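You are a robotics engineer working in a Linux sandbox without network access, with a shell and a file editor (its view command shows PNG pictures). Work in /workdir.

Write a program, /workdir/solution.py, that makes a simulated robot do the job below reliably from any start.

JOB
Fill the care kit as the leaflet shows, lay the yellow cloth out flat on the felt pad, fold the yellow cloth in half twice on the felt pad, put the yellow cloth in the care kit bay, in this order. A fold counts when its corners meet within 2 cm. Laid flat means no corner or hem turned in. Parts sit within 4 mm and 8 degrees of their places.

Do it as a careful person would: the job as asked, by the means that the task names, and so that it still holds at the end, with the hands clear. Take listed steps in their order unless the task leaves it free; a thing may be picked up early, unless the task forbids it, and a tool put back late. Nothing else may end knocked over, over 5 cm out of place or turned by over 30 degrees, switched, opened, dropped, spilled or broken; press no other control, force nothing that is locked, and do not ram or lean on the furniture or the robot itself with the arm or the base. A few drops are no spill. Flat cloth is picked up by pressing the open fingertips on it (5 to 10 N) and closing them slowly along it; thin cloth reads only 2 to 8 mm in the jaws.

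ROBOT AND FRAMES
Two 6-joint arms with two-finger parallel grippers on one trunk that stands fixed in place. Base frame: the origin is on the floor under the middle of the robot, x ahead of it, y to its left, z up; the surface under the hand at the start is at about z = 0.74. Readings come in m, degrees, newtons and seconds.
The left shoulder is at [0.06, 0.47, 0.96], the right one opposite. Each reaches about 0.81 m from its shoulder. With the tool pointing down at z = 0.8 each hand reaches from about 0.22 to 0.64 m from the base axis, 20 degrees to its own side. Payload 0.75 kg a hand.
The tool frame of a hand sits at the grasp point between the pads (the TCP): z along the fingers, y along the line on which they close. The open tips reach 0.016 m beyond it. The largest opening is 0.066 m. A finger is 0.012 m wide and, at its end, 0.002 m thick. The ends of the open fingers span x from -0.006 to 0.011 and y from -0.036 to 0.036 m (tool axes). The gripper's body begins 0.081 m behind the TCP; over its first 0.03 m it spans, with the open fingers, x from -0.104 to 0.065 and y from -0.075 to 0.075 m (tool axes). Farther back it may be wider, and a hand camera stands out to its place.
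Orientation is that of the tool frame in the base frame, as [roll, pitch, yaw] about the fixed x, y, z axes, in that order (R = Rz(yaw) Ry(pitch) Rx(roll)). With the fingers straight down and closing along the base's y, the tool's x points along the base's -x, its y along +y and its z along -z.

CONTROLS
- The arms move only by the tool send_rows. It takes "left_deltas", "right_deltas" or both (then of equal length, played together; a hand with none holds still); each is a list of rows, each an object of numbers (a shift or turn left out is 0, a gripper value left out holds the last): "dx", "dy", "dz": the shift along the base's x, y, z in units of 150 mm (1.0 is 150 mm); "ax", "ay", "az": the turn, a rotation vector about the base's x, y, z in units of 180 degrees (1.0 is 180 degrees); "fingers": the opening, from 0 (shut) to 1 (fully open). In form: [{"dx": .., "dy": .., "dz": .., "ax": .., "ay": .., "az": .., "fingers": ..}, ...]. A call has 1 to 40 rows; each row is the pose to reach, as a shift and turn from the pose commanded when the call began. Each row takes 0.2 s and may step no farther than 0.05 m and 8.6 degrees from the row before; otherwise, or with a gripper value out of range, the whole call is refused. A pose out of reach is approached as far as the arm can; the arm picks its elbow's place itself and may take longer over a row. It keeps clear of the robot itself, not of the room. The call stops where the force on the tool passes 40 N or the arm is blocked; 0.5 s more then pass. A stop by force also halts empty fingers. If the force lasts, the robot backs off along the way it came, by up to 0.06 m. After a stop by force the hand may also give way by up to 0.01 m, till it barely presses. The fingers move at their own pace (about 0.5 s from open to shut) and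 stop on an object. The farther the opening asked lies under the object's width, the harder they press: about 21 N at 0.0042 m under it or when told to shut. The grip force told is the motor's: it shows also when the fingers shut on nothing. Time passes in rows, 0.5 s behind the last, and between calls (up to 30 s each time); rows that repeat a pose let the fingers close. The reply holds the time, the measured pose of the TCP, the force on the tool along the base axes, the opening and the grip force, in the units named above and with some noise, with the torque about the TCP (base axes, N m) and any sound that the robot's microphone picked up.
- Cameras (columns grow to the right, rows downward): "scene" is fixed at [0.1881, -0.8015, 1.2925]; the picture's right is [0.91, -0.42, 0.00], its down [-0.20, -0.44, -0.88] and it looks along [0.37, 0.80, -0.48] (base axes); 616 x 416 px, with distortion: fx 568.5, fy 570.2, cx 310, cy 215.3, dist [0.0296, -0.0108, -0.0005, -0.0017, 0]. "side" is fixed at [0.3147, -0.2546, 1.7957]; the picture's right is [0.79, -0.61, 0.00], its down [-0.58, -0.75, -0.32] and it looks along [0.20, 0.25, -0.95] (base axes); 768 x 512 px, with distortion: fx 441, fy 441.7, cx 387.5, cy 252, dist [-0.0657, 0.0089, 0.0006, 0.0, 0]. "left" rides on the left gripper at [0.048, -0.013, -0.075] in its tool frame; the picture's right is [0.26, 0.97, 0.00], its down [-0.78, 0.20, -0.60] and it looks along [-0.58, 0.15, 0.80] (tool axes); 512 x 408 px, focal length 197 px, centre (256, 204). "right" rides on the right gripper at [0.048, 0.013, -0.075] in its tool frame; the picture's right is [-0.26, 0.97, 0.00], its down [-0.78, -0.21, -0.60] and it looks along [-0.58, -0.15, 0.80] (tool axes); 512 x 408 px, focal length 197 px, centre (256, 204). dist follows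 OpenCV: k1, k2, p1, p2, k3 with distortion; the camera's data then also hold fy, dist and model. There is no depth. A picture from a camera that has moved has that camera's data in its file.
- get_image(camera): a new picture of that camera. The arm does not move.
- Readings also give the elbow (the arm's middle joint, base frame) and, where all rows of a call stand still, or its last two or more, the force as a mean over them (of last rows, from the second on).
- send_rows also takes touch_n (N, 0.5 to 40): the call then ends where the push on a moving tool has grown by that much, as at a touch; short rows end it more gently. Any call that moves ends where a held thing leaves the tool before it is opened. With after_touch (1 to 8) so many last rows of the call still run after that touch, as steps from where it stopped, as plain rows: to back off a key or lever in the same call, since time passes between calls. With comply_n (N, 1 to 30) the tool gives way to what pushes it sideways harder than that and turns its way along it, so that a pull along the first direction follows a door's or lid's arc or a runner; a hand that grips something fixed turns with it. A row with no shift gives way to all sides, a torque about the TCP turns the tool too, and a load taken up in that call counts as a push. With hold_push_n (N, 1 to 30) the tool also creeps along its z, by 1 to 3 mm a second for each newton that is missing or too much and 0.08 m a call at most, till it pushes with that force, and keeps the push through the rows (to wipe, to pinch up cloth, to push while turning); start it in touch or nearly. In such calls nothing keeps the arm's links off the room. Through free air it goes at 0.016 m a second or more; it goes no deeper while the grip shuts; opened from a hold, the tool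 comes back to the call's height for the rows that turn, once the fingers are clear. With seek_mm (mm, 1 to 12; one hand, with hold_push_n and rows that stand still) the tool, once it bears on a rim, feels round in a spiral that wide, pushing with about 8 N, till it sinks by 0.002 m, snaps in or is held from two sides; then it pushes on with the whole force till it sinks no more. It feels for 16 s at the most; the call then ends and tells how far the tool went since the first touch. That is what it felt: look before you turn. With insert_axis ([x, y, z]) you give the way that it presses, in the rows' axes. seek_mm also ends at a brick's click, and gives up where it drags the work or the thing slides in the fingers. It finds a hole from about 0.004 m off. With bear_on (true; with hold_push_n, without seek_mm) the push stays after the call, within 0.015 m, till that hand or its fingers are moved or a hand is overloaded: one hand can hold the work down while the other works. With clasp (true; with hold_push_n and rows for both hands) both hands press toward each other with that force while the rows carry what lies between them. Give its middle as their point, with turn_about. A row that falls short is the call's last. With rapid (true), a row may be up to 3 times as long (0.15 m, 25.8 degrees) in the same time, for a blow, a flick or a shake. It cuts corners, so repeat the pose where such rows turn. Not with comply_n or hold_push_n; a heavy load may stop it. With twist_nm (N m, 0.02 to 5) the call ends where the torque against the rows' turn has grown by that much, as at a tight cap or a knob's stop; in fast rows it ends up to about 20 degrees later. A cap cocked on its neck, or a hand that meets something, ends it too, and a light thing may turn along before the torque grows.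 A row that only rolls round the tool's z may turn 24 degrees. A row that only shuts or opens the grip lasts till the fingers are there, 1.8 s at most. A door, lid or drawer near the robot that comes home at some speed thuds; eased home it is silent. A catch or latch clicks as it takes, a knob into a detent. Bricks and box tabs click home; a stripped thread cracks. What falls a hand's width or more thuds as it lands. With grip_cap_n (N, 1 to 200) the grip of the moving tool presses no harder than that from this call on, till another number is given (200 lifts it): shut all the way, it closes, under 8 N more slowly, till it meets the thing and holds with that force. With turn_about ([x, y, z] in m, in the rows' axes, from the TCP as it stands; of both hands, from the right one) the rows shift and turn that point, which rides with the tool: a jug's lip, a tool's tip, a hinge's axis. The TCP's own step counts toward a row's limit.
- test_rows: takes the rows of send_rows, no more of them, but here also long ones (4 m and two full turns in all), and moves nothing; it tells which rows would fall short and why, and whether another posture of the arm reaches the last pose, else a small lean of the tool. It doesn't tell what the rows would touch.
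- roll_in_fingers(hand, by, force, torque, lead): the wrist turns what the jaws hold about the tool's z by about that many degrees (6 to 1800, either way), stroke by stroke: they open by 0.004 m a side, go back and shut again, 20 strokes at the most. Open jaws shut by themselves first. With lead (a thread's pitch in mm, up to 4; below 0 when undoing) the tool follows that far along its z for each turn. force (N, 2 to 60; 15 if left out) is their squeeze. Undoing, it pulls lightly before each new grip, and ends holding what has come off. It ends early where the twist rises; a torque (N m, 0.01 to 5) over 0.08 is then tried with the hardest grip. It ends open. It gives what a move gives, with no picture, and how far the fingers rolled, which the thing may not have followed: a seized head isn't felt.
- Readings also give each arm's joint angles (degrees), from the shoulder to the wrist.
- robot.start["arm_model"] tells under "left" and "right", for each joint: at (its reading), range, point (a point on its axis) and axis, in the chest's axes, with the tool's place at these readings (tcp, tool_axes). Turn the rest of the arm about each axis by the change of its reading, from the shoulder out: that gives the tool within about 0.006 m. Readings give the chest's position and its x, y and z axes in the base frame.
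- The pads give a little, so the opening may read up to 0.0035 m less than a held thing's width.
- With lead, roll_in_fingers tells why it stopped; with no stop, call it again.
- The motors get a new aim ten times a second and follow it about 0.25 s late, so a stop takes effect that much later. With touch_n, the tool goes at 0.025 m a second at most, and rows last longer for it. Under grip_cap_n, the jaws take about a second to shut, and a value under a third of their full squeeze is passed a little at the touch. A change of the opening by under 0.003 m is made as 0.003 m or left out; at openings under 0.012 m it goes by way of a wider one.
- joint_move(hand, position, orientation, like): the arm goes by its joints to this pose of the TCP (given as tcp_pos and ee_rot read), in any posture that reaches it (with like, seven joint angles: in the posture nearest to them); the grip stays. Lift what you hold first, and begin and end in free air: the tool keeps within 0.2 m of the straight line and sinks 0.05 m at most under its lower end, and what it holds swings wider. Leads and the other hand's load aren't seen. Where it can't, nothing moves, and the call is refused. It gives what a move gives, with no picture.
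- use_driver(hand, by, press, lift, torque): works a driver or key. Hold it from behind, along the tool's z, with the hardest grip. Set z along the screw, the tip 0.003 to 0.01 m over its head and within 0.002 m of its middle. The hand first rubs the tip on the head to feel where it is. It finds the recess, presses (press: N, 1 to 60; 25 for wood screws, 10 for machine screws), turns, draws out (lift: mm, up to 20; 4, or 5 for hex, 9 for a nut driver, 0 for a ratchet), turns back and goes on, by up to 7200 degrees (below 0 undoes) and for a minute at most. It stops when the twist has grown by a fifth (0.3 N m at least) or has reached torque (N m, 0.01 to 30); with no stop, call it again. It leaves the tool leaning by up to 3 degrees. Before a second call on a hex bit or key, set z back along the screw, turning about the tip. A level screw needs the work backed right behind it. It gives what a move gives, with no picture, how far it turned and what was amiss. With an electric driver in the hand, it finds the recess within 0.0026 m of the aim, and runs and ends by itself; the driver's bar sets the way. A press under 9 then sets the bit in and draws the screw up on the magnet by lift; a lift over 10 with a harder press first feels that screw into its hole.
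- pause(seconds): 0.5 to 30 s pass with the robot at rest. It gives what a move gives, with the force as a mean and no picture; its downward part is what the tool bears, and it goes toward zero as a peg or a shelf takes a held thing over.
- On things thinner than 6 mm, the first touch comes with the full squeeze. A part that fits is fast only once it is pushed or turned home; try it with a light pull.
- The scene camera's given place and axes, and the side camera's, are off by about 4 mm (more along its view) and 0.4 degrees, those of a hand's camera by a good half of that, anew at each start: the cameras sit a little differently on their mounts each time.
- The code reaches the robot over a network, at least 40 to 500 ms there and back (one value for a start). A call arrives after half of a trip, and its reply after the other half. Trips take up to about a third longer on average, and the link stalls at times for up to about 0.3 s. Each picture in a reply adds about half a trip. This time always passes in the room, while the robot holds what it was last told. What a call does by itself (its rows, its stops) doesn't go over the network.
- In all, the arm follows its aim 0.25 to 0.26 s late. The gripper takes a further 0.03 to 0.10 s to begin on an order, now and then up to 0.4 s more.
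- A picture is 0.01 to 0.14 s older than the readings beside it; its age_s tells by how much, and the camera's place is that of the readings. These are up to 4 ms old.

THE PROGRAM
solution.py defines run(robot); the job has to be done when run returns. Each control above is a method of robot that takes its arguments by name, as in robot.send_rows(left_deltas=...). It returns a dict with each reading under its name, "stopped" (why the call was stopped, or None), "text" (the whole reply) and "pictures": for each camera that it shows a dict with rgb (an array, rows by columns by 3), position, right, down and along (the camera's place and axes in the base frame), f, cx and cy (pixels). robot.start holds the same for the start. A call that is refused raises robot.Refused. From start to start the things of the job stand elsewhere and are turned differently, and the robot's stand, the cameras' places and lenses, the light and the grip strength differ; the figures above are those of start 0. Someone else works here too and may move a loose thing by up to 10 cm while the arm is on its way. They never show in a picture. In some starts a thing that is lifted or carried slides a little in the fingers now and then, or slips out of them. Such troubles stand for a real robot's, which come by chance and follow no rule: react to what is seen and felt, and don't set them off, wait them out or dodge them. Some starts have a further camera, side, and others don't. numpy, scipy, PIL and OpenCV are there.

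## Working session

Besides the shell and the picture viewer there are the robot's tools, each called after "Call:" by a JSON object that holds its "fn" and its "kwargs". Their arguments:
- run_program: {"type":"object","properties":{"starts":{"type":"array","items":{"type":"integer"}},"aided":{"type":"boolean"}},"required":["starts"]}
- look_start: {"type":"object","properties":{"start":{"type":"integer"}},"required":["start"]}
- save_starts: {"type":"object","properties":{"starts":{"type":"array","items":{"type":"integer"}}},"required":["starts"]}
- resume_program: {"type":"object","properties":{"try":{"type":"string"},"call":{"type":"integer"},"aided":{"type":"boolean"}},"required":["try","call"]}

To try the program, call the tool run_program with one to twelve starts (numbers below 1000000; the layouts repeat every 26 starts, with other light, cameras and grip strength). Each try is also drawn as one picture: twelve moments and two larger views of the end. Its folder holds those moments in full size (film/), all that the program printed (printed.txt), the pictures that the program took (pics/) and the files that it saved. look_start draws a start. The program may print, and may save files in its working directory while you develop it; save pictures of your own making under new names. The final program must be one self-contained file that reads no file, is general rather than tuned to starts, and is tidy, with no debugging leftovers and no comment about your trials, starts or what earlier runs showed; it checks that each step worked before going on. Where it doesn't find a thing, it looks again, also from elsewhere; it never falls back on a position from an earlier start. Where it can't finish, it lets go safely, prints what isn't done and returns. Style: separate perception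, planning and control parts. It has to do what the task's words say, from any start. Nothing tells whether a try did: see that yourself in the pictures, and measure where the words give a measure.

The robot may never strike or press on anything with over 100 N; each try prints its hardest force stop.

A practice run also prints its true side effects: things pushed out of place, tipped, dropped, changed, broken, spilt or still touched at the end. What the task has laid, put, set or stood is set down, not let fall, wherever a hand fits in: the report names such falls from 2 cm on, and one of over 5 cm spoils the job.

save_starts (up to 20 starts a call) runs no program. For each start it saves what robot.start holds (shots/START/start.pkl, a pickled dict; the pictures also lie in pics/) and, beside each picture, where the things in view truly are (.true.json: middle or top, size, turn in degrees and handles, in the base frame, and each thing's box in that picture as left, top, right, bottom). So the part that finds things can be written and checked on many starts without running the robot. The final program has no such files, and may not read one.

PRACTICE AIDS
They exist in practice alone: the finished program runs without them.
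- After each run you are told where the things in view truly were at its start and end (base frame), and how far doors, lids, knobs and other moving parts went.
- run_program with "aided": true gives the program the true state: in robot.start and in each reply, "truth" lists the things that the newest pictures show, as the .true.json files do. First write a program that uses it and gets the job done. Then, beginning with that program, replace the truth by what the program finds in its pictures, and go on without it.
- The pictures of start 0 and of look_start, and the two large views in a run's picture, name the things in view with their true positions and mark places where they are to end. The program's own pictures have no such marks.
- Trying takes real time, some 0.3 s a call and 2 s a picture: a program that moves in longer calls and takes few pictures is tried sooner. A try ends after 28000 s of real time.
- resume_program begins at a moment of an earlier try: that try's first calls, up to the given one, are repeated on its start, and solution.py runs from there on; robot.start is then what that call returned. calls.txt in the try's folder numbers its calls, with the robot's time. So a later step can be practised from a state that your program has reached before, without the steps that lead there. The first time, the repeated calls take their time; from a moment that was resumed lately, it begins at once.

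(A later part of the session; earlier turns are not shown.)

View /workdir/view/a.png

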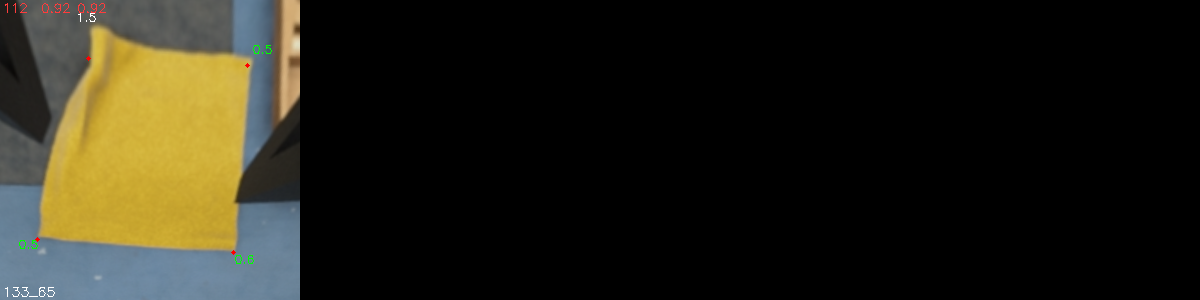

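```bash
cd /workdir; wc -l dev/src/*.py; cat dev/src/g_cloth.py
```

```text
   196 dev/src/a_geometry.py
   295 dev/src/b_models.py
   664 dev/src/c_perception.py
   182 dev/src/c_sight.py
   243 dev/src/d_planning.py
   318 dev/src/d_zcloth.py
   178 dev/src/e_control.py
   269 dev/src/e_zcloth.py
   370 dev/src/f_job.py
   297 dev/src/g_cloth.py
    23 dev/src/h_run.py
  3035 total


# ======================================================================================
# The job: the cloth
# ======================================================================================


class ClothWork:
    """Looks at the cloth, takes the one step that its state asks for, and looks again.

    `stage` is the last state that was seen on the pad: None, or the number of folds."""

    PATIENCE = 2400     # seconds

    def __init__(self, job):
        self.job, self.scene = job, job.scene
        self.left, self.right = self.arms = job.arms
        self.hands = Pinches(job.scene, job.travel)
        self.around, self.stage, self.unravelled, self.flattened, self.drawn = None, None, 0, 0, False
        self.stowed = False

    @property
    def pad(self):
        pose = self.scene.things["pad"].pose
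        return upright(*pose.p[:2], FELT, wrap(pose.yaw, np.pi))

    @property
    def bay(self):
        pose = self.scene.things["tray"].pose @ upright(*BAY.centre, BAY.bottom)
        return upright(*pose.p, wrap(pose.yaw, np.pi / 2))

    def on_pad(self, x=0.0, y=0.0, yaw=0.0):
        """A pose relative to where the middle of the flat cloth's near hem is to lie."""
        return self.pad @ upright(*(np.array([0.014 + x, 0.016 + CLOTH_SIDE / 2 + y]) - PAD.solids[0].half), 0, yaw)

    def off_pad(self, cloth):
        """A shift toward where all of the cloth is well on the pad, first away from the tray; none if it lies on it."""
        points, half = self.pad.local(cloth.outline)[:, :2], np.array(PAD.solids[0].half)
        if (np.abs(points) < half - 0.001).all():
            return np.zeros(3)
        ahead, aside = np.maximum(0, 0.012 - half - points.min(0)) - np.maximum(0, points.max(0) + 0.012 - half)
        return self.pad.R @ [ahead * (aside < 0.03), aside, 0]

    def view(self, arm, target, distance):
        """A view from above, square to the table, with the other hand blanked out."""
        other = self.job.other(arm)
        turn = -15 - bearing(target - arm.kin.shoulder) / DEG if arm is self.left else 0
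        view = self.job.look_at(arm, target, distance, turn, -5, alone=other not in self.hands.grips)
        view.hide_arm(other)
        return view

    def look(self, around, distance=0.5):
        """The cloth, from as many views as it takes to see all of it."""
        views, places = [], [around, self.pad.p, self.pad.p - [0.22, 0, 0], self.bay.p]
        while places and len(views) < 5:
            place = places.pop(0)
            arm = self.right if place[1] < self.bay.p[1] + 0.07 else self.left
            arm = self.job.other(arm) if arm in self.hands.grips else arm
            views.append(self.view(arm, place, distance))
            if views[-1].registered["tray"] is False and not self.hands.grips:
                self.job.find_tray()
            cloth = Cloth(views, self.scene)
            if cloth.found and (not cloth.cut.any() or self.hands.grips or len(views) == 5):
                SHOW(cloth, views)
                return cloth
            if cloth.found:
                places.insert(0, cloth.outline[cloth.cut].mean(0))
        raise Mishap("the cloth is not found")

    def finish(self):
        """Works till the cloth lies folded in the bay, or the time for it is up."""
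        deadline = self.job.clock + self.PATIENCE
        while not self.stowed and self.job.clock < deadline:
            try:
                self.step()
            except Mishap as mishap:
                LOG("MISHAP", mishap)
                self.put_down()

    def step(self):
        """Sees whether the cloth lies folded in the bay, and otherwise brings it a step nearer to that."""
        if self.around is None:
            self.around = self.pad.p
            self.scene.table_edge = table_edge(self.view(self.left, self.pad.p - [0.25, 0, 0], 0.4))
        cloth = self.look(self.around, 0.5 if self.stage is None else 0.36)
        self.around, folds = cloth.middle, cloth.folds()
        if folds is None or (folds > 0 and (self.stage is None or folds > self.stage + 1)):
            self.stage = None
            self.open_up(cloth)
        elif folds == 0 and self.stage != 0 and self.off_pad(cloth).any():
            self.slide(cloth, self.off_pad(cloth))
        elif folds == 2 and cloth.beyond(self.bay, BAY.half) < 0.012:
            self.stowed = True
        else:
            self.stage = folds
            (self.fold_once, self.fold_again, self.stow)[folds](cloth)

    def lay(self, lay, wish):
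        """Lifts the cloth, draws it taut if both hands hold it, and lays it down in the lane nearest to a wished one."""
        hands, both = self.hands, len(self.hands.grips) == 2
        span = np.clip(hands.span - 0.005, 0.12, 0.3) * both
        lane = lay.lane(self.scene, self.arms, hands.grips, span, wish)
        self.around = lane.apply([np.mean(lay.area, axis=0)[0], 0, 0])
        top = lay.stops(lane, hands.grips, span)[0]
        hands.carry([halfway(hands.now(), top), top], pace=0.035)
        if both:
            span = hands.stretch(self.left, self.right)
            lane = lay.lane(self.scene, self.arms, hands.grips, span, wish)
            hands.carry(lay.stops(lane, hands.grips, span)[:1])
        self.job.link.call("pause", seconds=0.5)
        hands.carry(lay.stops(lane, hands.grips, span)[1:])
        return lane

    def put_down(self):
        """Lets go of the cloth, after lowering it if it hangs."""
        hands = self.hands
        for arm in [arm for arm in hands.grips if not hands.holds(arm)]:
            hands.release(arm, push=0)
        with suppress(Mishap):
            for arm in [arm for arm in self.arms if hands.grips and arm not in hands.grips]:
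                self.job.park(arm)
            if any(spot.p[2] > FELT + 0.15 for spot in hands.now().values()):
                self.lay(TRIANGLE if len(hands.grips) == 2 else TRAIL, self.on_pad(-0.06))
        with suppress(Mishap):
            if any(spot.p[2] > FELT + 0.04 for spot in hands.now().values()):
                hands.carry([{arm: spot.raised(FELT + 0.03 - spot.p[2]) for arm, spot in hands.now().items()}])
        hands.release(*hands.grips, push=0)

    def slide(self, cloth, shift):
        """One stroke that draws the flat cloth along, by the edge or the corner that leads."""
        box, sides = cloth.box()
        way = unit(self.pad.R.T @ shift)
        handle = way / np.max(np.abs(way[:2]) / (sides / 2 - 0.025))
        start = box.apply(handle - way * 0.035 * np.abs(np.sin(2 * bearing(way))))
        stroke = unit(shift) * min(np.linalg.norm(shift) + 0.01, 0.15)
        LOG("  slide", start.round(3), shift.round(3), round(box.yaw / DEG))
        self.hands.slide(self.left, cloth, start, start + stroke)
        self.around = cloth.middle + stroke

    # ---- laying it out

    def open_up(self, cloth):
        """Draws a nearly flat cloth back, which unrolls what is turned under; lays it by two open corners; or unravels it."""
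        nearly_flat = cloth.area > 0.85 * CLOTH_SIDE ** 2
        if nearly_flat and self.scene.from_tray(cloth.outline).min() < -0.005:
            return self.slide(cloth, self.off_pad(cloth) * [0, 1, 0] + [0, 0.02, 0])
        pair = near_corners(cloth, self.right, self.left, self.scene)
        leeway = min(cloth.outline[:, 0].min() - max(self.scene.table_edge, 0.19) - 0.02, 0.09)
        if nearly_flat and not self.drawn and leeway > 0.04 and all(corner.flaw < 1.3 for corner in cloth.quadrangle()[::3]):
            self.drawn = True
            return self.slide(cloth, np.array([-leeway, 0, 0]))
        if pair and self.flattened < 3:
            self.flattened += 1
            self.hands.pinch(pair)
            return self.lay_flat()
        self.unravel(cloth)
        self.lay_flat()

    def mend(self, cloth, rub):
        """Strokes the worst corner out to where it belongs. A rub inward, before that, unrolls what is turned under."""
        tip, goal = cloth.worst_corner()
        outward = unit((goal - cloth.middle) * [1, 1, 0])
        LOG("  mend", tip.round(3), (goal - tip).round(3), TRUE(tip))
        if rub:
            start = tip - outward * 0.016
            end = start + unit(tip - goal - outward * 0.01) * min(2 * np.linalg.norm(tip - goal) + 0.015, 0.11)
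            self.hands.slide(self.left, cloth, start, end, gap=0.015)
            tip = self.look(cloth.middle, 0.36).tip(outward).point * [1, 1, 0]
            LOG("  rubbed", (goal - tip).round(3), TRUE(tip), REL())
        self.hands.smooth(self.left, tip, outward, pull=goal - tip)

    def unravel(self, cloth):
        """Passes from hold to hold, till the hands have two neighbouring corners."""
        self.unravelled, self.flattened = self.unravelled + 1, 0
        self.hands.pinch({self.left: first_pinch(cloth, self.left, self.scene, self.unravelled)})
        self.take_lowest()
        for _ in range(4):
            self.take_apex()
            for _ in range(3):
                is_open, is_spread = self.take_neighbour()
                if is_open:
                    return
                if not is_spread:
                    break
        raise Mishap("no two neighbouring corners are found")

    def take_lowest(self):
        """Trails the cloth down from the left hand; the right hand takes the end that lands first."""
        for lay in (TRAIL, SHORT_TRAIL):
            self.job.park(self.right)
            lane = self.lay(lay, upright(0.28, 0, TABLE, 82 * DEG))
            for last in (False, True):
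                tip = self.look(lane.apply([0.08, 0, 0]), 0.28).tip(-lane.R[:, 0])
                LOG("  tip", lane.local(tip.point).round(2), round(tip.flaw, 1), round(pinch_cost(self.right, tip, self.scene), 1))
                if pinch_cost(self.right, tip, self.scene) < 25:
                    return self.hands.pinch({self.right: tip})
                short = 0.12 - lane.local(tip.point)[0]
                if last or short < 0.02:
                    break
                self.hands.carry([{self.left: self.hands.now()[self.left].shifted(lane.R[:, 0] * short)}])
        raise Mishap("the end of the cloth is out of reach")

    def take_apex(self):
        """Lays the cloth down from any two points; the left hand takes the corner that comes to lie open."""
        lane = self.lay(TRIANGLE, self.on_pad(-0.06))
        self.hands.release(self.left)
        corner = apex(self.look(lane.apply([0.15, 0.03, 0]), 0.36), lane, tip_of(self.right.pose), self.left, self.scene)
        self.hands.pinch({self.left: corner}, turn=135 * DEG)

    def take_neighbour(self):
        """Lays the hem down that hangs from the left hand; the right hand takes its other end.

        Tells whether that was an open corner, and whether the cloth lay spread."""
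        lane = self.lay(SLANT, self.on_pad(0, -0.12, 55 * DEG))
        self.hands.release(self.right, push=0)
        spot = self.hands.now()[self.left]
        self.hands.carry([{self.left: spot.shifted(lane.R @ [0.11, 0, -0.025])}])
        cloth = self.look(spot.p - 0.1 * lane.R[:, 0] - 0.05 * UP, 0.28)
        corner = neighbour(cloth, tip_of(self.left.pose), self.right, self.scene)
        LOG("  spread", round(cloth.area / CLOTH_SIDE ** 2, 2), corner is not None)
        self.hands.pinch({self.right: corner or hem_end(cloth, lane, self.right, self.scene)})
        return corner is not None, cloth.area > 0.45 * CLOTH_SIDE ** 2

    def lay_flat(self):
        self.drawn = False
        self.lay(FLAT, self.on_pad())
        self.hands.release(*self.arms)

    # ---- folding it

    def fold_once(self, cloth):
        """Lifts the near hem, rolls half of the cloth over, and brings the hem down on the other one."""
        spots = hem_spots(cloth, self.scene)
        middle, span = (spots[0].p + spots[1].p) / 2, np.linalg.norm(spots[0].p - spots[1].p)
        if min(scoop_options(self.right.kin, spots[0], self.hands.obstacles, 2 * DEG)[1], default=np.inf) > 20:
            goal = IN_REACH.lane(self.scene, self.arms, self.arms, span, self.on_pad(-0.05))
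            return self.slide(cloth, (goal.apply([BITES[1], 0, 0]) - middle) * [1, 1, 0])
        self.hands.scoop(cloth, dict(zip((self.right, self.left), spots)), 1, sides={self.left.kin: [-90]})
        span, aside = self.hands.span, np.clip(self.on_pad().local(middle)[1], 0, 0.04)
        lane = HALF.lane(self.scene, self.arms, self.arms, span, self.on_pad(0.01, aside))
        self.around = lane.apply([0.07, 0, 0])
        for shortest in (0.262, 0.25):
            self.hands.carry(HALF.stops(lane, self.arms, span))
            if hem := self.lower_hem(lane, shortest):
                over, down = ONTO_HEM.stops(hem, self.arms, span)
                self.hands.carry([over], pace=0.015)
                return self.hands.leave(down)
        raise Mishap("the lower corners don't lie open")

    def lower_hem(self, lane, shortest):
        """The lane at the middle of the hem that lies; None unless the left hand's camera sees both corners open."""
        ends, aim = [], self.left.pose.R
        for side, turn, lean, tilt in ((1, -85, -20, 5), (-1, -65, 34, 15)):
            self.hands.turn(self.left, lane.R @ rot_y(tilt * DEG) @ tool_rotation(turn * DEG, lean * DEG))
            view = self.scene.look(self.left)
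            view.hide_arm(self.right)
            cloth = Cloth([view], self.scene)
            corner = cloth.corner_near(lane.apply([0, side * CLOTH_SIDE / 2, 0]), 0.06)
            LOG("  below", corner and ((lane.local(corner.point) * 1000).round().tolist(), round(float(corner.flaw), 1), TRUE(corner.point), TRUE(cloth.squared(corner, lane))))
            if corner and corner.flaw < 3:
                ends.append(cloth.squared(corner, lane))
        self.hands.turn(self.left, aim)
        if len(ends) < 2 or np.linalg.norm(ends[0] - ends[1]) < shortest:
            return None
        return upright(*np.mean(ends, axis=0)[:2], FELT, bearing(ends[0] - ends[1]) - np.pi / 2)

    def fold_again(self, cloth):
        """Scoops up the right end of the strip, turns it over onto the left end, and smooths it out."""
        start, stops, end = arch(cloth, self.scene)
        self.hands.scoop(cloth, {self.left: start}, 2)
        self.around = (cloth.middle + end.p) / 2
        self.hands.carry([{self.left: stop} for stop in stops])
        self.hands.comb(self.left, end.raised(0.011))
        corner = cloth.rectangle()[3]
        self.hands.smooth(self.left, corner, unit((corner - end.apply([-0.015, 0, 0])) * [1, 1, 0]), 4)

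    # ---- stowing it

    def stow(self, cloth):
        """Scoops up the last crease, and draws the folded cloth after it toward the bay and over its rim."""
        near, far = (corner.point for corner in cloth.quadrangle()[:2])
        inward = unit(np.cross(UP, far - near))
        start = nip(self.scene.ground((near + far) / 2 + inward * BITES[4]), bearing(inward))
        arm, stops = drag(start, self.bay, self.right, self.left, self.hands.obstacles)
        LOG("  stow", arm.hand, [self.bay.local(stop.p).round(3).tolist() for stop in stops])
        self.hands.scoop(cloth, {arm: start}, 4)
        self.hands.carry([{arm: stop} for stop in stops], pace=0.015)
        self.hands.release(arm, gap=BITES[4] + 0.004, push=2)
        self.around = stops[-1].apply([CLOTH_SIDE / 4 - BITES[4], 0, 0])


def SNAP():
    pass


def SHOW(cloth, views):
    pass
```

```bash
cd /workdir; cat dev/src/e_zcloth.py; cat dev/m_r.py; cat dev/m_all.py; cat dev/cz.py
```

```text
# ======================================================================================
# Control: hands that pinch the cloth, carry it and slide it
# ======================================================================================


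class Pinches:
    """The hands that hold the cloth, each with its rotation relative to the cloth at its pinch."""

    HOVER = 0.07

    def __init__(self, scene, travel):
        self.scene, self.travel, self.grips = scene, travel, {}

    @property
    def obstacles(self):
        return self.scene.others("pad")

    def standing(self):
        return {arm: (arm.posture[None], np.zeros(1)) for arm in self.grips}

    def choose(self, strokes, options, *arguments):
        """For each arm a posture, and the poses of its tool along a stroke, clear of a hand that holds the cloth already."""
        ends = {arm: farthest(arm.kin, stroke) for arm, stroke in strokes.items()}
        things = self.obstacles + [Limb(arm, lower=self.HOVER - 0.02) for arm in self.grips if arm not in strokes]
        cost, postures = side_by_side(self.standing() | {arm: options(arm.kin, end, things, *arguments) for arm, end in ends.items()})
        if not np.isfinite(cost):
            raise Mishap("the cloth is out of reach")
        LOG("  choose", round(cost, 1), [(postures[arm] / DEG).round().tolist() for arm in strokes])
        return {arm: (postures[arm], *[arm.kin.forward(postures[arm]).shifted(spot.p - ends[arm].p) for spot in stroke])
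                for arm, stroke in strokes.items()}

    def hover(self, arm, tool, posture, gap):
        """Goes over a pose of the tool, and tells what is seen from there."""
        over = arm.kin.inverse(tool.raised(self.HOVER), posture, reach=0.604, margin=DEG)
        if over is None:
            raise Mishap("the cloth is out of reach")
        self.travel(arm, over, gap)
        return Cloth([self.scene.look(arm)], self.scene)

    @staticmethod
    def press(arm, tool, push):
        arm.glide(tool.raised(0.02), tool.raised(0.005), pace=0.02)
        arm.settle(tool.raised(0.005), TIPS, 0.0012, 1)
        arm.glide(tool, pace=0.01, push=-UP * push)

    @staticmethod
    def sweep(arm, start, end, gap, push):
        """Works the fingers slowly to an opening, pressed down, while the tool goes from one pose to another."""
        first, last = (arm.kin.inverse(pose, arm.posture, reach=0.6045, margin=DEG) for pose in (start, end))
        if first is None or last is None:
            raise Mishap("the cloth is out of reach")
        gaps = np.r_[np.linspace(arm.gap, gap, int(abs(gap - arm.gap) / 0.005) + 2)[1:], gap]
        postures = first + (last - first) * ((gaps - arm.gap) / (gap - arm.gap))[:, None]
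        force = (unit(end.p - start.p) * [1, 1, 0] * min(0.8 * push, 4) - UP * push)
        try:
            perform({arm: [arm.lead(posture, np.sign(last - first), force) for posture in postures]}, list(gaps))
        except Interrupted:
            arm.grip(gap)

    def pinch(self, corners, turn=0.0):
        """Pinches corners, a finger on each side of the line that halves them."""
        strokes = {arm: pinch_stroke(corner, self.scene) for arm, corner in corners.items()}
        for arm, (posture, wide, shut) in self.choose(strokes, pinch_options, turn).items():
            corner, shift = corners[arm], np.zeros(3)
            for gap, push in ((PINCH_GAP, 5), (PINCH_GAP + 0.006, 8), (PINCH_GAP + 0.012, 8)):
                seen = self.hover(arm, wide.shifted(shift), posture, gap)
                closer = seen.corner_near(corner.point + shift, 0.022) if corner.angle < np.pi else None
                if closer and closer.flaw < max(1, corner.flaw):
                    shift = (closer.point - corner.point) * [1, 1, 0]
                elif not seen.covers(tip_of(shut) + shift, 0.006):
                    raise Mishap("the corner is no longer where it was")
                self.press(arm, wide.shifted(shift), push)
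                self.sweep(arm, wide.shifted(shift), shut.shifted(shift), 0, push)
                LOG("  pinch", arm.hand, closer and round(closer.flaw, 1), TRUE(corner.point + shift), ((tip_of(arm.pose) - tip_of(shut) - shift) * 1000).round().tolist(), "gap", arm.gap)
                if self.holds(arm):
                    break
                arm.glide(arm.pose.raised(0.03))
            self.grips[arm] = strokes[arm][1].R.T @ shut.R
            self.check(arm)
        self.carry([self.now(0.025)])

    def scoop(self, cloth, spots, layers, sides=None):
        """The inner finger holds the cloth down at a spot, and the outer one sweeps the edge up against it."""
        bite = BITES[layers]
        strokes = {arm: (spot.shifted(-spot.R[:, 0] * bite / 2), spot) for arm, spot in spots.items()}
        for arm, (posture, _, tool) in self.choose(strokes, scoop_options, 2 * DEG * layers, sides).items():
            for deeper, aside in ((0, 0), (0.003, 0.006), (-0.003, -0.006), (0.002, 0), (0, 0.01)):
                spot, gap = spots[arm].shifted(spots[arm].R[:, 1] * aside), bite + deeper + 0.009
                seen = self.hover(arm, scoop_pose(spot, tool.R, gap, 2 * DEG * layers), posture, gap)
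                shift = bite + deeper - seen.depth(spot)
                if not seen.agrees(cloth, spot.p) or abs(shift) > 0.02:
                    LOG("  shift", shift, seen.agrees(cloth, spot.p))
                    raise Mishap("the cloth is no longer where it was")
                spot = spot.shifted(spot.R[:, 0] * shift)
                if self.sweep_up(arm, spot, tool.R, layers):
                    break
                self.lay_back(arm, spot)
            else:
                raise Mishap("the edge of the cloth can't be taken up")
            self.grips[arm] = spot.R.T @ tool.R

    def sweep_up(self, arm, spot, R, layers):
        """One try at scooping, and a lift. Tells whether the jaws hold the cloth, with no layer left behind."""
        gap, push = arm.gap, 5 if layers == 1 else 10
        tilts = np.full(2, LAYER * layers / gap)
        if layers > 1:
            tilts = self.feel_tilt(arm, spot, R, tilts[0], push) + np.array([-0.5, 2.4]) * DEG * layers
        wide, shut = scoop_pose(spot, R, gap, tilts[0]), scoop_pose(spot, R, 0, tilts[1])
        arm.glide(wide, push=-UP * push) if layers > 1 else self.press(arm, wide, push)
        self.sweep(arm, wide, shut, 0, push)
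        LOG("  scoop", arm.hand, (tilts / DEG).round(1), ((tip_of(arm.pose) - spot.p) * 1000).round(1), "gap", arm.gap)
        arm.glide(arm.pose.raised(0.02), pace=0.01)
        if layers == 1 or not self.holds(arm):
            LOG("  lifted", arm.gap)
            return arm.gap > 0.0013
        arm.glide(shut.shifted(spot.R @ [0.04, 0, 0.042]), pace=0.012)
        seen = Cloth([self.scene.look(arm)], self.scene)
        beside = 0.022 * np.sign(arm.pose.R[:, 0] @ spot.R[:, 1])
        LOG("  lifted", arm.gap, [int(seen.covers(spot.apply([x, beside, 0]), 0.003)) for x in np.arange(-0.035, 0.021, 0.005)]); SNAP()
        return arm.gap > 0.0013 and not seen.covers(spot.apply([0.017 - BITES[layers], beside, 0]), 0.003)

    def feel_tilt(self, arm, spot, R, guess, push):
        """The tilt at which both fingertips bear, from the hand's heights as it rests on the one and on the other."""
        poses = [scoop_pose(spot, R, arm.gap, guess + offset * DEG) for offset in (-4, 5)]
        self.press(arm, poses[0], push)
        first = arm.pose
        arm.glide(poses[1], push=-UP * push)
        tilts = [np.arcsin(pose.R[2, 1]) * np.sign(R[:, 1] @ spot.R[:, 0]) for pose in (first, arm.pose)]
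        felt = np.mean(tilts) + (tip_of(first) - tip_of(arm.pose))[2] / arm.gap
        LOG("  felt", round(felt / DEG, 1), round(guess / DEG, 1))
        return felt if abs(felt - guess) < 3 * DEG else guess

    @staticmethod
    def lay_back(arm, spot):
        """Brings what the jaws may hold back to a spot, and lets it go."""
        tool = Pose(arm.pose.R, spot.apply([-0.006, 0, 0.007]) - arm.pose.R @ TIPS)
        arm.glide(tool, pace=0.012)
        arm.grip(0.025)
        arm.glide(tool.shifted(spot.R @ [-0.008, 0, 0.035]))

    def slide(self, arm, cloth, start, end, gap=OPENING, push=3):
        """Draws the cloth along under the fingertips."""
        stroke = [nip(self.scene.ground(point), bearing(end - start)) for point in (start, end)]
        posture, first, last = self.choose({arm: stroke}, pinch_options)[arm]
        if not self.hover(arm, first, posture, gap).agrees(cloth, start):
            raise Mishap("the cloth is no longer where it was")
        self.press(arm, first, push)
        arm.glide(last, pace=0.012, push=-UP * push)
        arm.glide(arm.pose.raised(0.01), arm.pose.raised(0.06))

    def now(self, rise=0.0):
        """The stop at which the hands are, or one above it."""
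        return {arm: Pose(arm.pose.R @ grip.T, tip_of(arm.pose) + UP * rise) for arm, grip in self.grips.items()}

    @property
    def span(self):
        return np.linalg.norm(np.ptp([spot.p for spot in self.now().values()], axis=0))

    def stretch(self, arm, other):
        """Draws one hand away from the other till the cloth holds it back. Tells how far apart they may be."""
        with suppress(Interrupted):
            while self.span < 0.31:
                before, away = self.span, unit(tip_of(arm.pose) - tip_of(other.pose))
                arm.glide(arm.pose.shifted(away * 0.022), pace=0.011)
                self.check(arm, other)
                if self.span < before + 0.014:
                    break
        return self.span - 0.008

    def turn(self, arm, R):
        """Turns a hand about its fingertips, as near to a rotation as it can."""
        self.move([{arm: Pose(R @ self.grips[arm].T, tip_of(arm.pose))}], ease=0.15)

    @staticmethod
    def holds(arm):
        return 0.0009 < arm.gap < 0.018

    def check(self, *arms):
        if not all(map(self.holds, arms)):
            raise Mishap("the cloth is not in the fingers")

    def move(self, stops, pace=0.025, ease=1.0):
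        """Passes through stops, each a spot by arm. `ease` is how freely the hands may turn from what the spots ask for."""
        course = [{arm: arm.posture for arm in stops[0]}]
        for stop in stops:
            cost, postures = side_by_side(self.standing() | {
                arm: carry_options(arm.kin, spot, self.grips[arm], self.obstacles, course[-1][arm], ease) for arm, spot in stop.items()})
            if not np.isfinite(cost):
                LOG("  no way", {arm.hand: spot.p.round(3) for arm, spot in stop.items()})
                raise Mishap("the cloth can't be carried there")
            course.append(postures)
        lines = [tip_line({arm: (a[arm], b[arm]) for arm in stops[0]}, pace) for a, b in zip(course, course[1:])]
        perform({arm: arm.script([posture for line in lines for posture in line[arm]]) for arm in stops[0]})

    def carry(self, stops, pace=0.025):
        self.move(stops, pace)
        self.check(*self.grips)

    def leave(self, stop):
        """Sets scooped edges down at a stop, and draws the opened fingers out from under them."""
        self.carry([stop], pace=0.012)
        for arm, spot in stop.items():
            arm.settle(Pose(arm.pose.R, spot.p - arm.pose.R @ TIPS), TIPS, 0.0015, 2)
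        LOG("  leave", [((tip_of(arm.pose) - spot.p) * 1000).round().tolist() for arm, spot in stop.items()]); SNAP()
        for arm in stop:
            arm.grip(arm.gap + 0.014)
        backs = [{arm: spot.shifted(UP * rise - arm.pose.R[:, 2] * back) for arm, spot in self.now().items()} for back, rise in ((0.03, 0), (0.03, 0.05))]
        try:
            self.move(backs, pace=0.012, ease=0.3)
        finally:
            self.grips.clear()

    def comb(self, arm, spot, gap=0.04):
        """Sets an end that is turned over down at a spot, opens the jaws ahead of it, and tips its standing edge forward."""
        def tool(opening, tilt, ahead=0.0, rise=0.0):
            return scoop_pose(spot.shifted(spot.R @ [opening + ahead, 0, rise]), R, opening, tilt * DEG)

        side = -90 * np.sign(arm.pose.R[:, 1] @ spot.R[:, 0])
        R = self.choose({arm: (spot, spot.shifted(0.075 * spot.R[:, 0]))}, scoop_options, 0, {arm.kin: [side]})[arm][1].R
        arm.glide(tool(arm.gap, -20), pace=0.012)
        arm.settle(tool(arm.gap, -20), TIPS, 0.0015, 2)
        self.check(arm)
        gaps = np.linspace(arm.gap, gap, 6)[1:]
        postures = [arm.posture_for(tool(opening, tilt), arm.posture) for opening, tilt in zip(gaps, (-10, -3, 2, 4, 4))]
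        perform({arm: arm.script(postures)}, [*gaps, gap, gap])
        del self.grips[arm]
        arm.glide(tool(gap, 4, 0.008, 0.01), tool(gap, 4, 0.025, 0.016), tool(gap, 4, 0.055, 0.01), pace=0.008)
        arm.glide(arm.pose.raised(0.04))
        PIC(arm)

    def smooth(self, arm, corner, outward, layers=1, pull=np.zeros(3), push=3):
        """One finger holds the top layer down while the other strokes it out to a corner; then both pull it on."""
        spot = nip(self.scene.ground(corner - outward * 0.064) + UP * 0.0013 * (layers - 1), bearing(outward))
        posture, tool, _, _ = self.choose({arm: (spot, spot.shifted(0.06 * outward), spot.shifted(0.03 * outward + pull))}, scoop_options, 0)[arm]
        shut, wide = (scoop_pose(spot.shifted(outward * gap), tool.R, gap, tilt * DEG) for gap, tilt in ((0.006, 8), (0.062, 2)))
        self.hover(arm, shut, posture, 0.006)
        self.press(arm, shut, push)
        self.sweep(arm, shut, wide, 0.062, push)
        PIC(arm)
        if pull.any():
            arm.glide(wide.shifted(pull), pace=0.008, push=-UP * push)
        arm.glide(arm.pose.raised(0.01), arm.pose.raised(0.05))

    def release(self, *arms, gap=PINCH_GAP + 0.004, push=3):
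        """Presses the pinches down and draws them out smooth as the fingers open; then lifts the hands."""
        for arm in arms:
            spot = self.now()[arm]
            down = arm.pose.shifted(self.scene.ground(spot.p) - spot.p)
            with suppress(Mishap):
                if push:
                    arm.glide(down, pace=0.01, push=-UP * push)
                    self.sweep(arm, down, down.shifted(-heading_vector(spot.yaw) * gap / 2), gap, push)
            if arm.gap < gap / 2:
                arm.grip(gap)
        with suppress(Mishap):
            if arms:
                self.move([{arm: self.now(rise)[arm] for arm in arms} for rise in (0.012, 0.08)])
        for arm in arms:
            del self.grips[arm]


def PIC(arm):
    pass


def TRUE(point):
    pass
import sys; sys.path.insert(0,'/workdir/dev')
from cz import *
STATE['real']=900
def body(J,W,r):
    c=W.look(W.around,.4); c.folds()
    for rub in (1,0,1):
        r.tag='mend'; W.mend(c,rub); r.tag='x'
        c=W.look(c.middle,.4); c.folds()
run=main(body,[('113_start65',105),('113_start70',440),('113_start53',103)])
import sys; sys.path.insert(0,'/workdir/dev')
import cz
from cz import *
STATE['real']=1560
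FULL=(52,54,60,70,73)
def body(J,W,r):
    K=J.K=KitWork(J); full=START in FULL
    J.survey() if full else quick_survey(J)
    LOG('survey done',r.last['clock'],r.n)
    try:
        if full: K.fill(); cz.parts_report(); LOG('FILLED',J.clock,[p.name for p in K.missing])
        W.finish()
        if full: K.fill()
        for a in J.arms: J.park(a)
    finally:
        print('missing',full and [p.name for p in K.missing],'stage',W.stage,W.stowed); r.get_image(camera='scene'); cz.parts_report()
run=main(body)
"""cloth pipeline helpers (development only)"""
import sys; sys.path.insert(0,'/workdir/dev')
import lib
from lib import *
from rec import *
import traceback,ck,time,os
START=int(os.getcwd().split('start')[-1]) if 'start' in os.getcwd() else -1
STATE={}
def truth():
    r=STATE['r']; t=r.truth.get('yellow cloth')
    return t
def corners(): return np.array(truth()['own_corners'])
def SHOW(c,views,size=300,half=.21):
    r=STATE['r']; v=views[-1]
    m=c.middle if c.found else v.on_level(np.array([256,115.]),FELT)
    g=np.stack(np.meshgrid(np.linspace(m[1]+half,m[1]-half,size),np.linspace(m[0]+half,m[0]-half,size)),-1)[...,::-1]; g=np.dstack([g,np.full((size,size),FELT)])
    im=np.clip(sample(v.rgb,v.project(g))*.85,0,255).astype(np.uint8).copy()
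    px=lambda p:tuple(np.round([(m[1]+half-p[1])/2/half*(size-1),(m[0]+half-p[0])/2/half*(size-1)]).astype(int).tolist())
    if c.found:
        for p in c.outline[c.cut][::4]: cv2.circle(im,px(p),0,(255,0,255),-1)
        for k in c.corners:
            if k.flaw<2.5: cv2.putText(im,f'{k.flaw:.1f}',px(k.point-k.inward*.02+[-.005,.015,0]),0,.4,(0,255,0) if k.flaw<1 else (255,255,255),1)
    t=truth()
    if t:
        for k in corners(): cv2.circle(im,px(k),2,(255,0,0),-1)
    cv2.putText(im,f"{r.n} {r.tag} {c.area/.0784:.2f} {t and t['lies_open']}",(2,12),0,.42,(255,60,60),1)
    cv2.imwrite(f'show_{r.n:04d}.png',im[...,::-1])
lib.SHOW=SHOW
def TRUE(p):
    if not truth(): return None
    d=p-corners(); d=d[np.argmin(np.linalg.norm(d,axis=1))]; return (d*1000).round().astype(int).tolist()
lib.TRUE=TRUE
def wrapped(cls,name):
    f=getattr(cls,name)
    def g(s,*a,**k):
        r=STATE['r']; r.tag=name; lib.LOG(f'[{r.n}] t={r.last["clock"]:.0f} {name}'); return f(s,*a,**k)
    setattr(cls,name,g)
for n in 'lower_hem take_lowest take_apex take_neighbour lay_flat slide fold_once fold_again put_down stow'.split():
    if hasattr(ClothWork,n): wrapped(ClothWork,n)
def main(body,run=None,n=None):
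    def run_(robot):
        r=STATE['r']=Rec(robot)
        if isinstance(run,list): J=ck.load(r,*ck.find(robot.start,run))
        elif run: J=ck.load(r,run,n)
        else: J=Job(r)
        if not hasattr(J,'W'): J.W=ClothWork(J)
        STATE['J']=J
        try: body(J,J.W,r)
        except TimeUp: print('time up')
        except Exception: print(traceback.format_exc()[-500:])
        ck.save(J,r); r.done()
    return run_
def quick_survey(J):
    tray = J.find_landmark("tray", J.right, [(0.53, -0.08), (0.5, 0.1), (0.55, -0.3)])
    for view in ((0.28, 60, 0), (0.30, -50, 20), (0.33, 0, 40)): J.look_at(J.right, tray, *view)
    for view in ((0.32, 0, 15), (0.30, -40, 35)): J.look_at(J.left, tray, *view)
    pad = J.find_landmark("pad", J.left, [(0.55, tray[1] + 0.32), (0.55, 0.4), (0.5, 0.15)])
    views=[J.look_at(J.left, pad, *view) for view in ((0.30, 60, 0), (0.30, -60, 10), (0.33, 20, 30))]
    J.scene.find("leaflet", views)
def spread(groups=None):
    K=corners(); D=cdist(K,K); return np.sort(D[np.triu_indices(4,1)]*1000).round().astype(int).tolist()
def rel():
    K=corners(); return ((K-K[0])*1000).round().astype(int).tolist(), round(float(K[0,2]),3), spread()
lib.REL=lambda: truth() and (truth()["lies_open"],*rel()[::2])
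def close(J,W,r,tag,at,d=.2):
    r.tag=tag; W.view(J.left,np.array(at),d)
class TimeUp(Exception): pass
def late(extra=0):
    if time.time()-STATE['r'].t0>STATE.get('real',1500)+extra: LOG('TIME',lib.REL()); raise TimeUp()
_step=ClothWork.step
def step(s):
    ck.save(s.job,STATE['r']); late(0 if s.stage is None else STATE.get('grace',100)); _step(s)
    if s.stowed: LOG('DONE',s.job.clock,lib.REL())
ClothWork.step=step
_lay=ClothWork.lay
def lay(s,*a):
    late(); return _lay(s,*a)
ClothWork.lay=lay
def snap():
    r=STATE['r']; t=r.tag; r.tag='snap'; r.get_image(camera='scene'); r.tag=t
    if truth(): LOG('  snap',[(tip_of(a.pose)*1000).round().tolist() for a in STATE['J'].arms],(corners()*1000).round().astype(int).tolist(),r.last['left_finger_gap'],r.last['right_finger_gap'])
lib.SNAP=snap
_st=Pinches.stretch
def _stretch(s,*a):
    v=_st(s,*a); lib.LOG('  span',round(v,3)); return v
Pinches.stretch=_stretch
def in_tray(name):
    r=STATE['r']; t=r.truth.get(name); T=r.truth.get('care kit tray')
    if not t or not T: return None
    p=[p for p in PARTS if p.name==name][0]; d=upright(*T['centre'][:2],TABLE,(T['yaw']+90)*DEG).local([*t['centre'][:2],t['foot_top_z'][0]])-p.seat.p
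    return (d*1000).round().astype(int).tolist(),t['tilt'],round(float(wrap((t['yaw']-T['yaw']-90)*DEG-p.turn,p.symmetry)/DEG)) if p.symmetry else 0
lib.PEEK=lambda arm,part: LOG('  true',in_tray(part.name))
def parts_report(): LOG('PARTS',[in_tray(p.name) for p in PARTS])
_at=KitWork.attempt
def _attempt(s,action,*a):
    r=STATE['r']; r.tag=a[0].name if a else action.__name__
    late(100)
    LOG(f'[{r.n}] t={r.last["clock"]:.0f} {r.tag}'); _at(s,action,*a)
KitWork.attempt=_attempt
def pic(arm):
    r=STATE['r']; t=r.tag; r.tag='snap'; r.get_image(camera=arm.hand); r.tag=t
    if truth(): LOG('  pic',(tip_of(arm.pose)*1000).round().tolist(),(corners()*1000).round().astype(int).tolist(),arm.gap)
lib.PIC=pic
```

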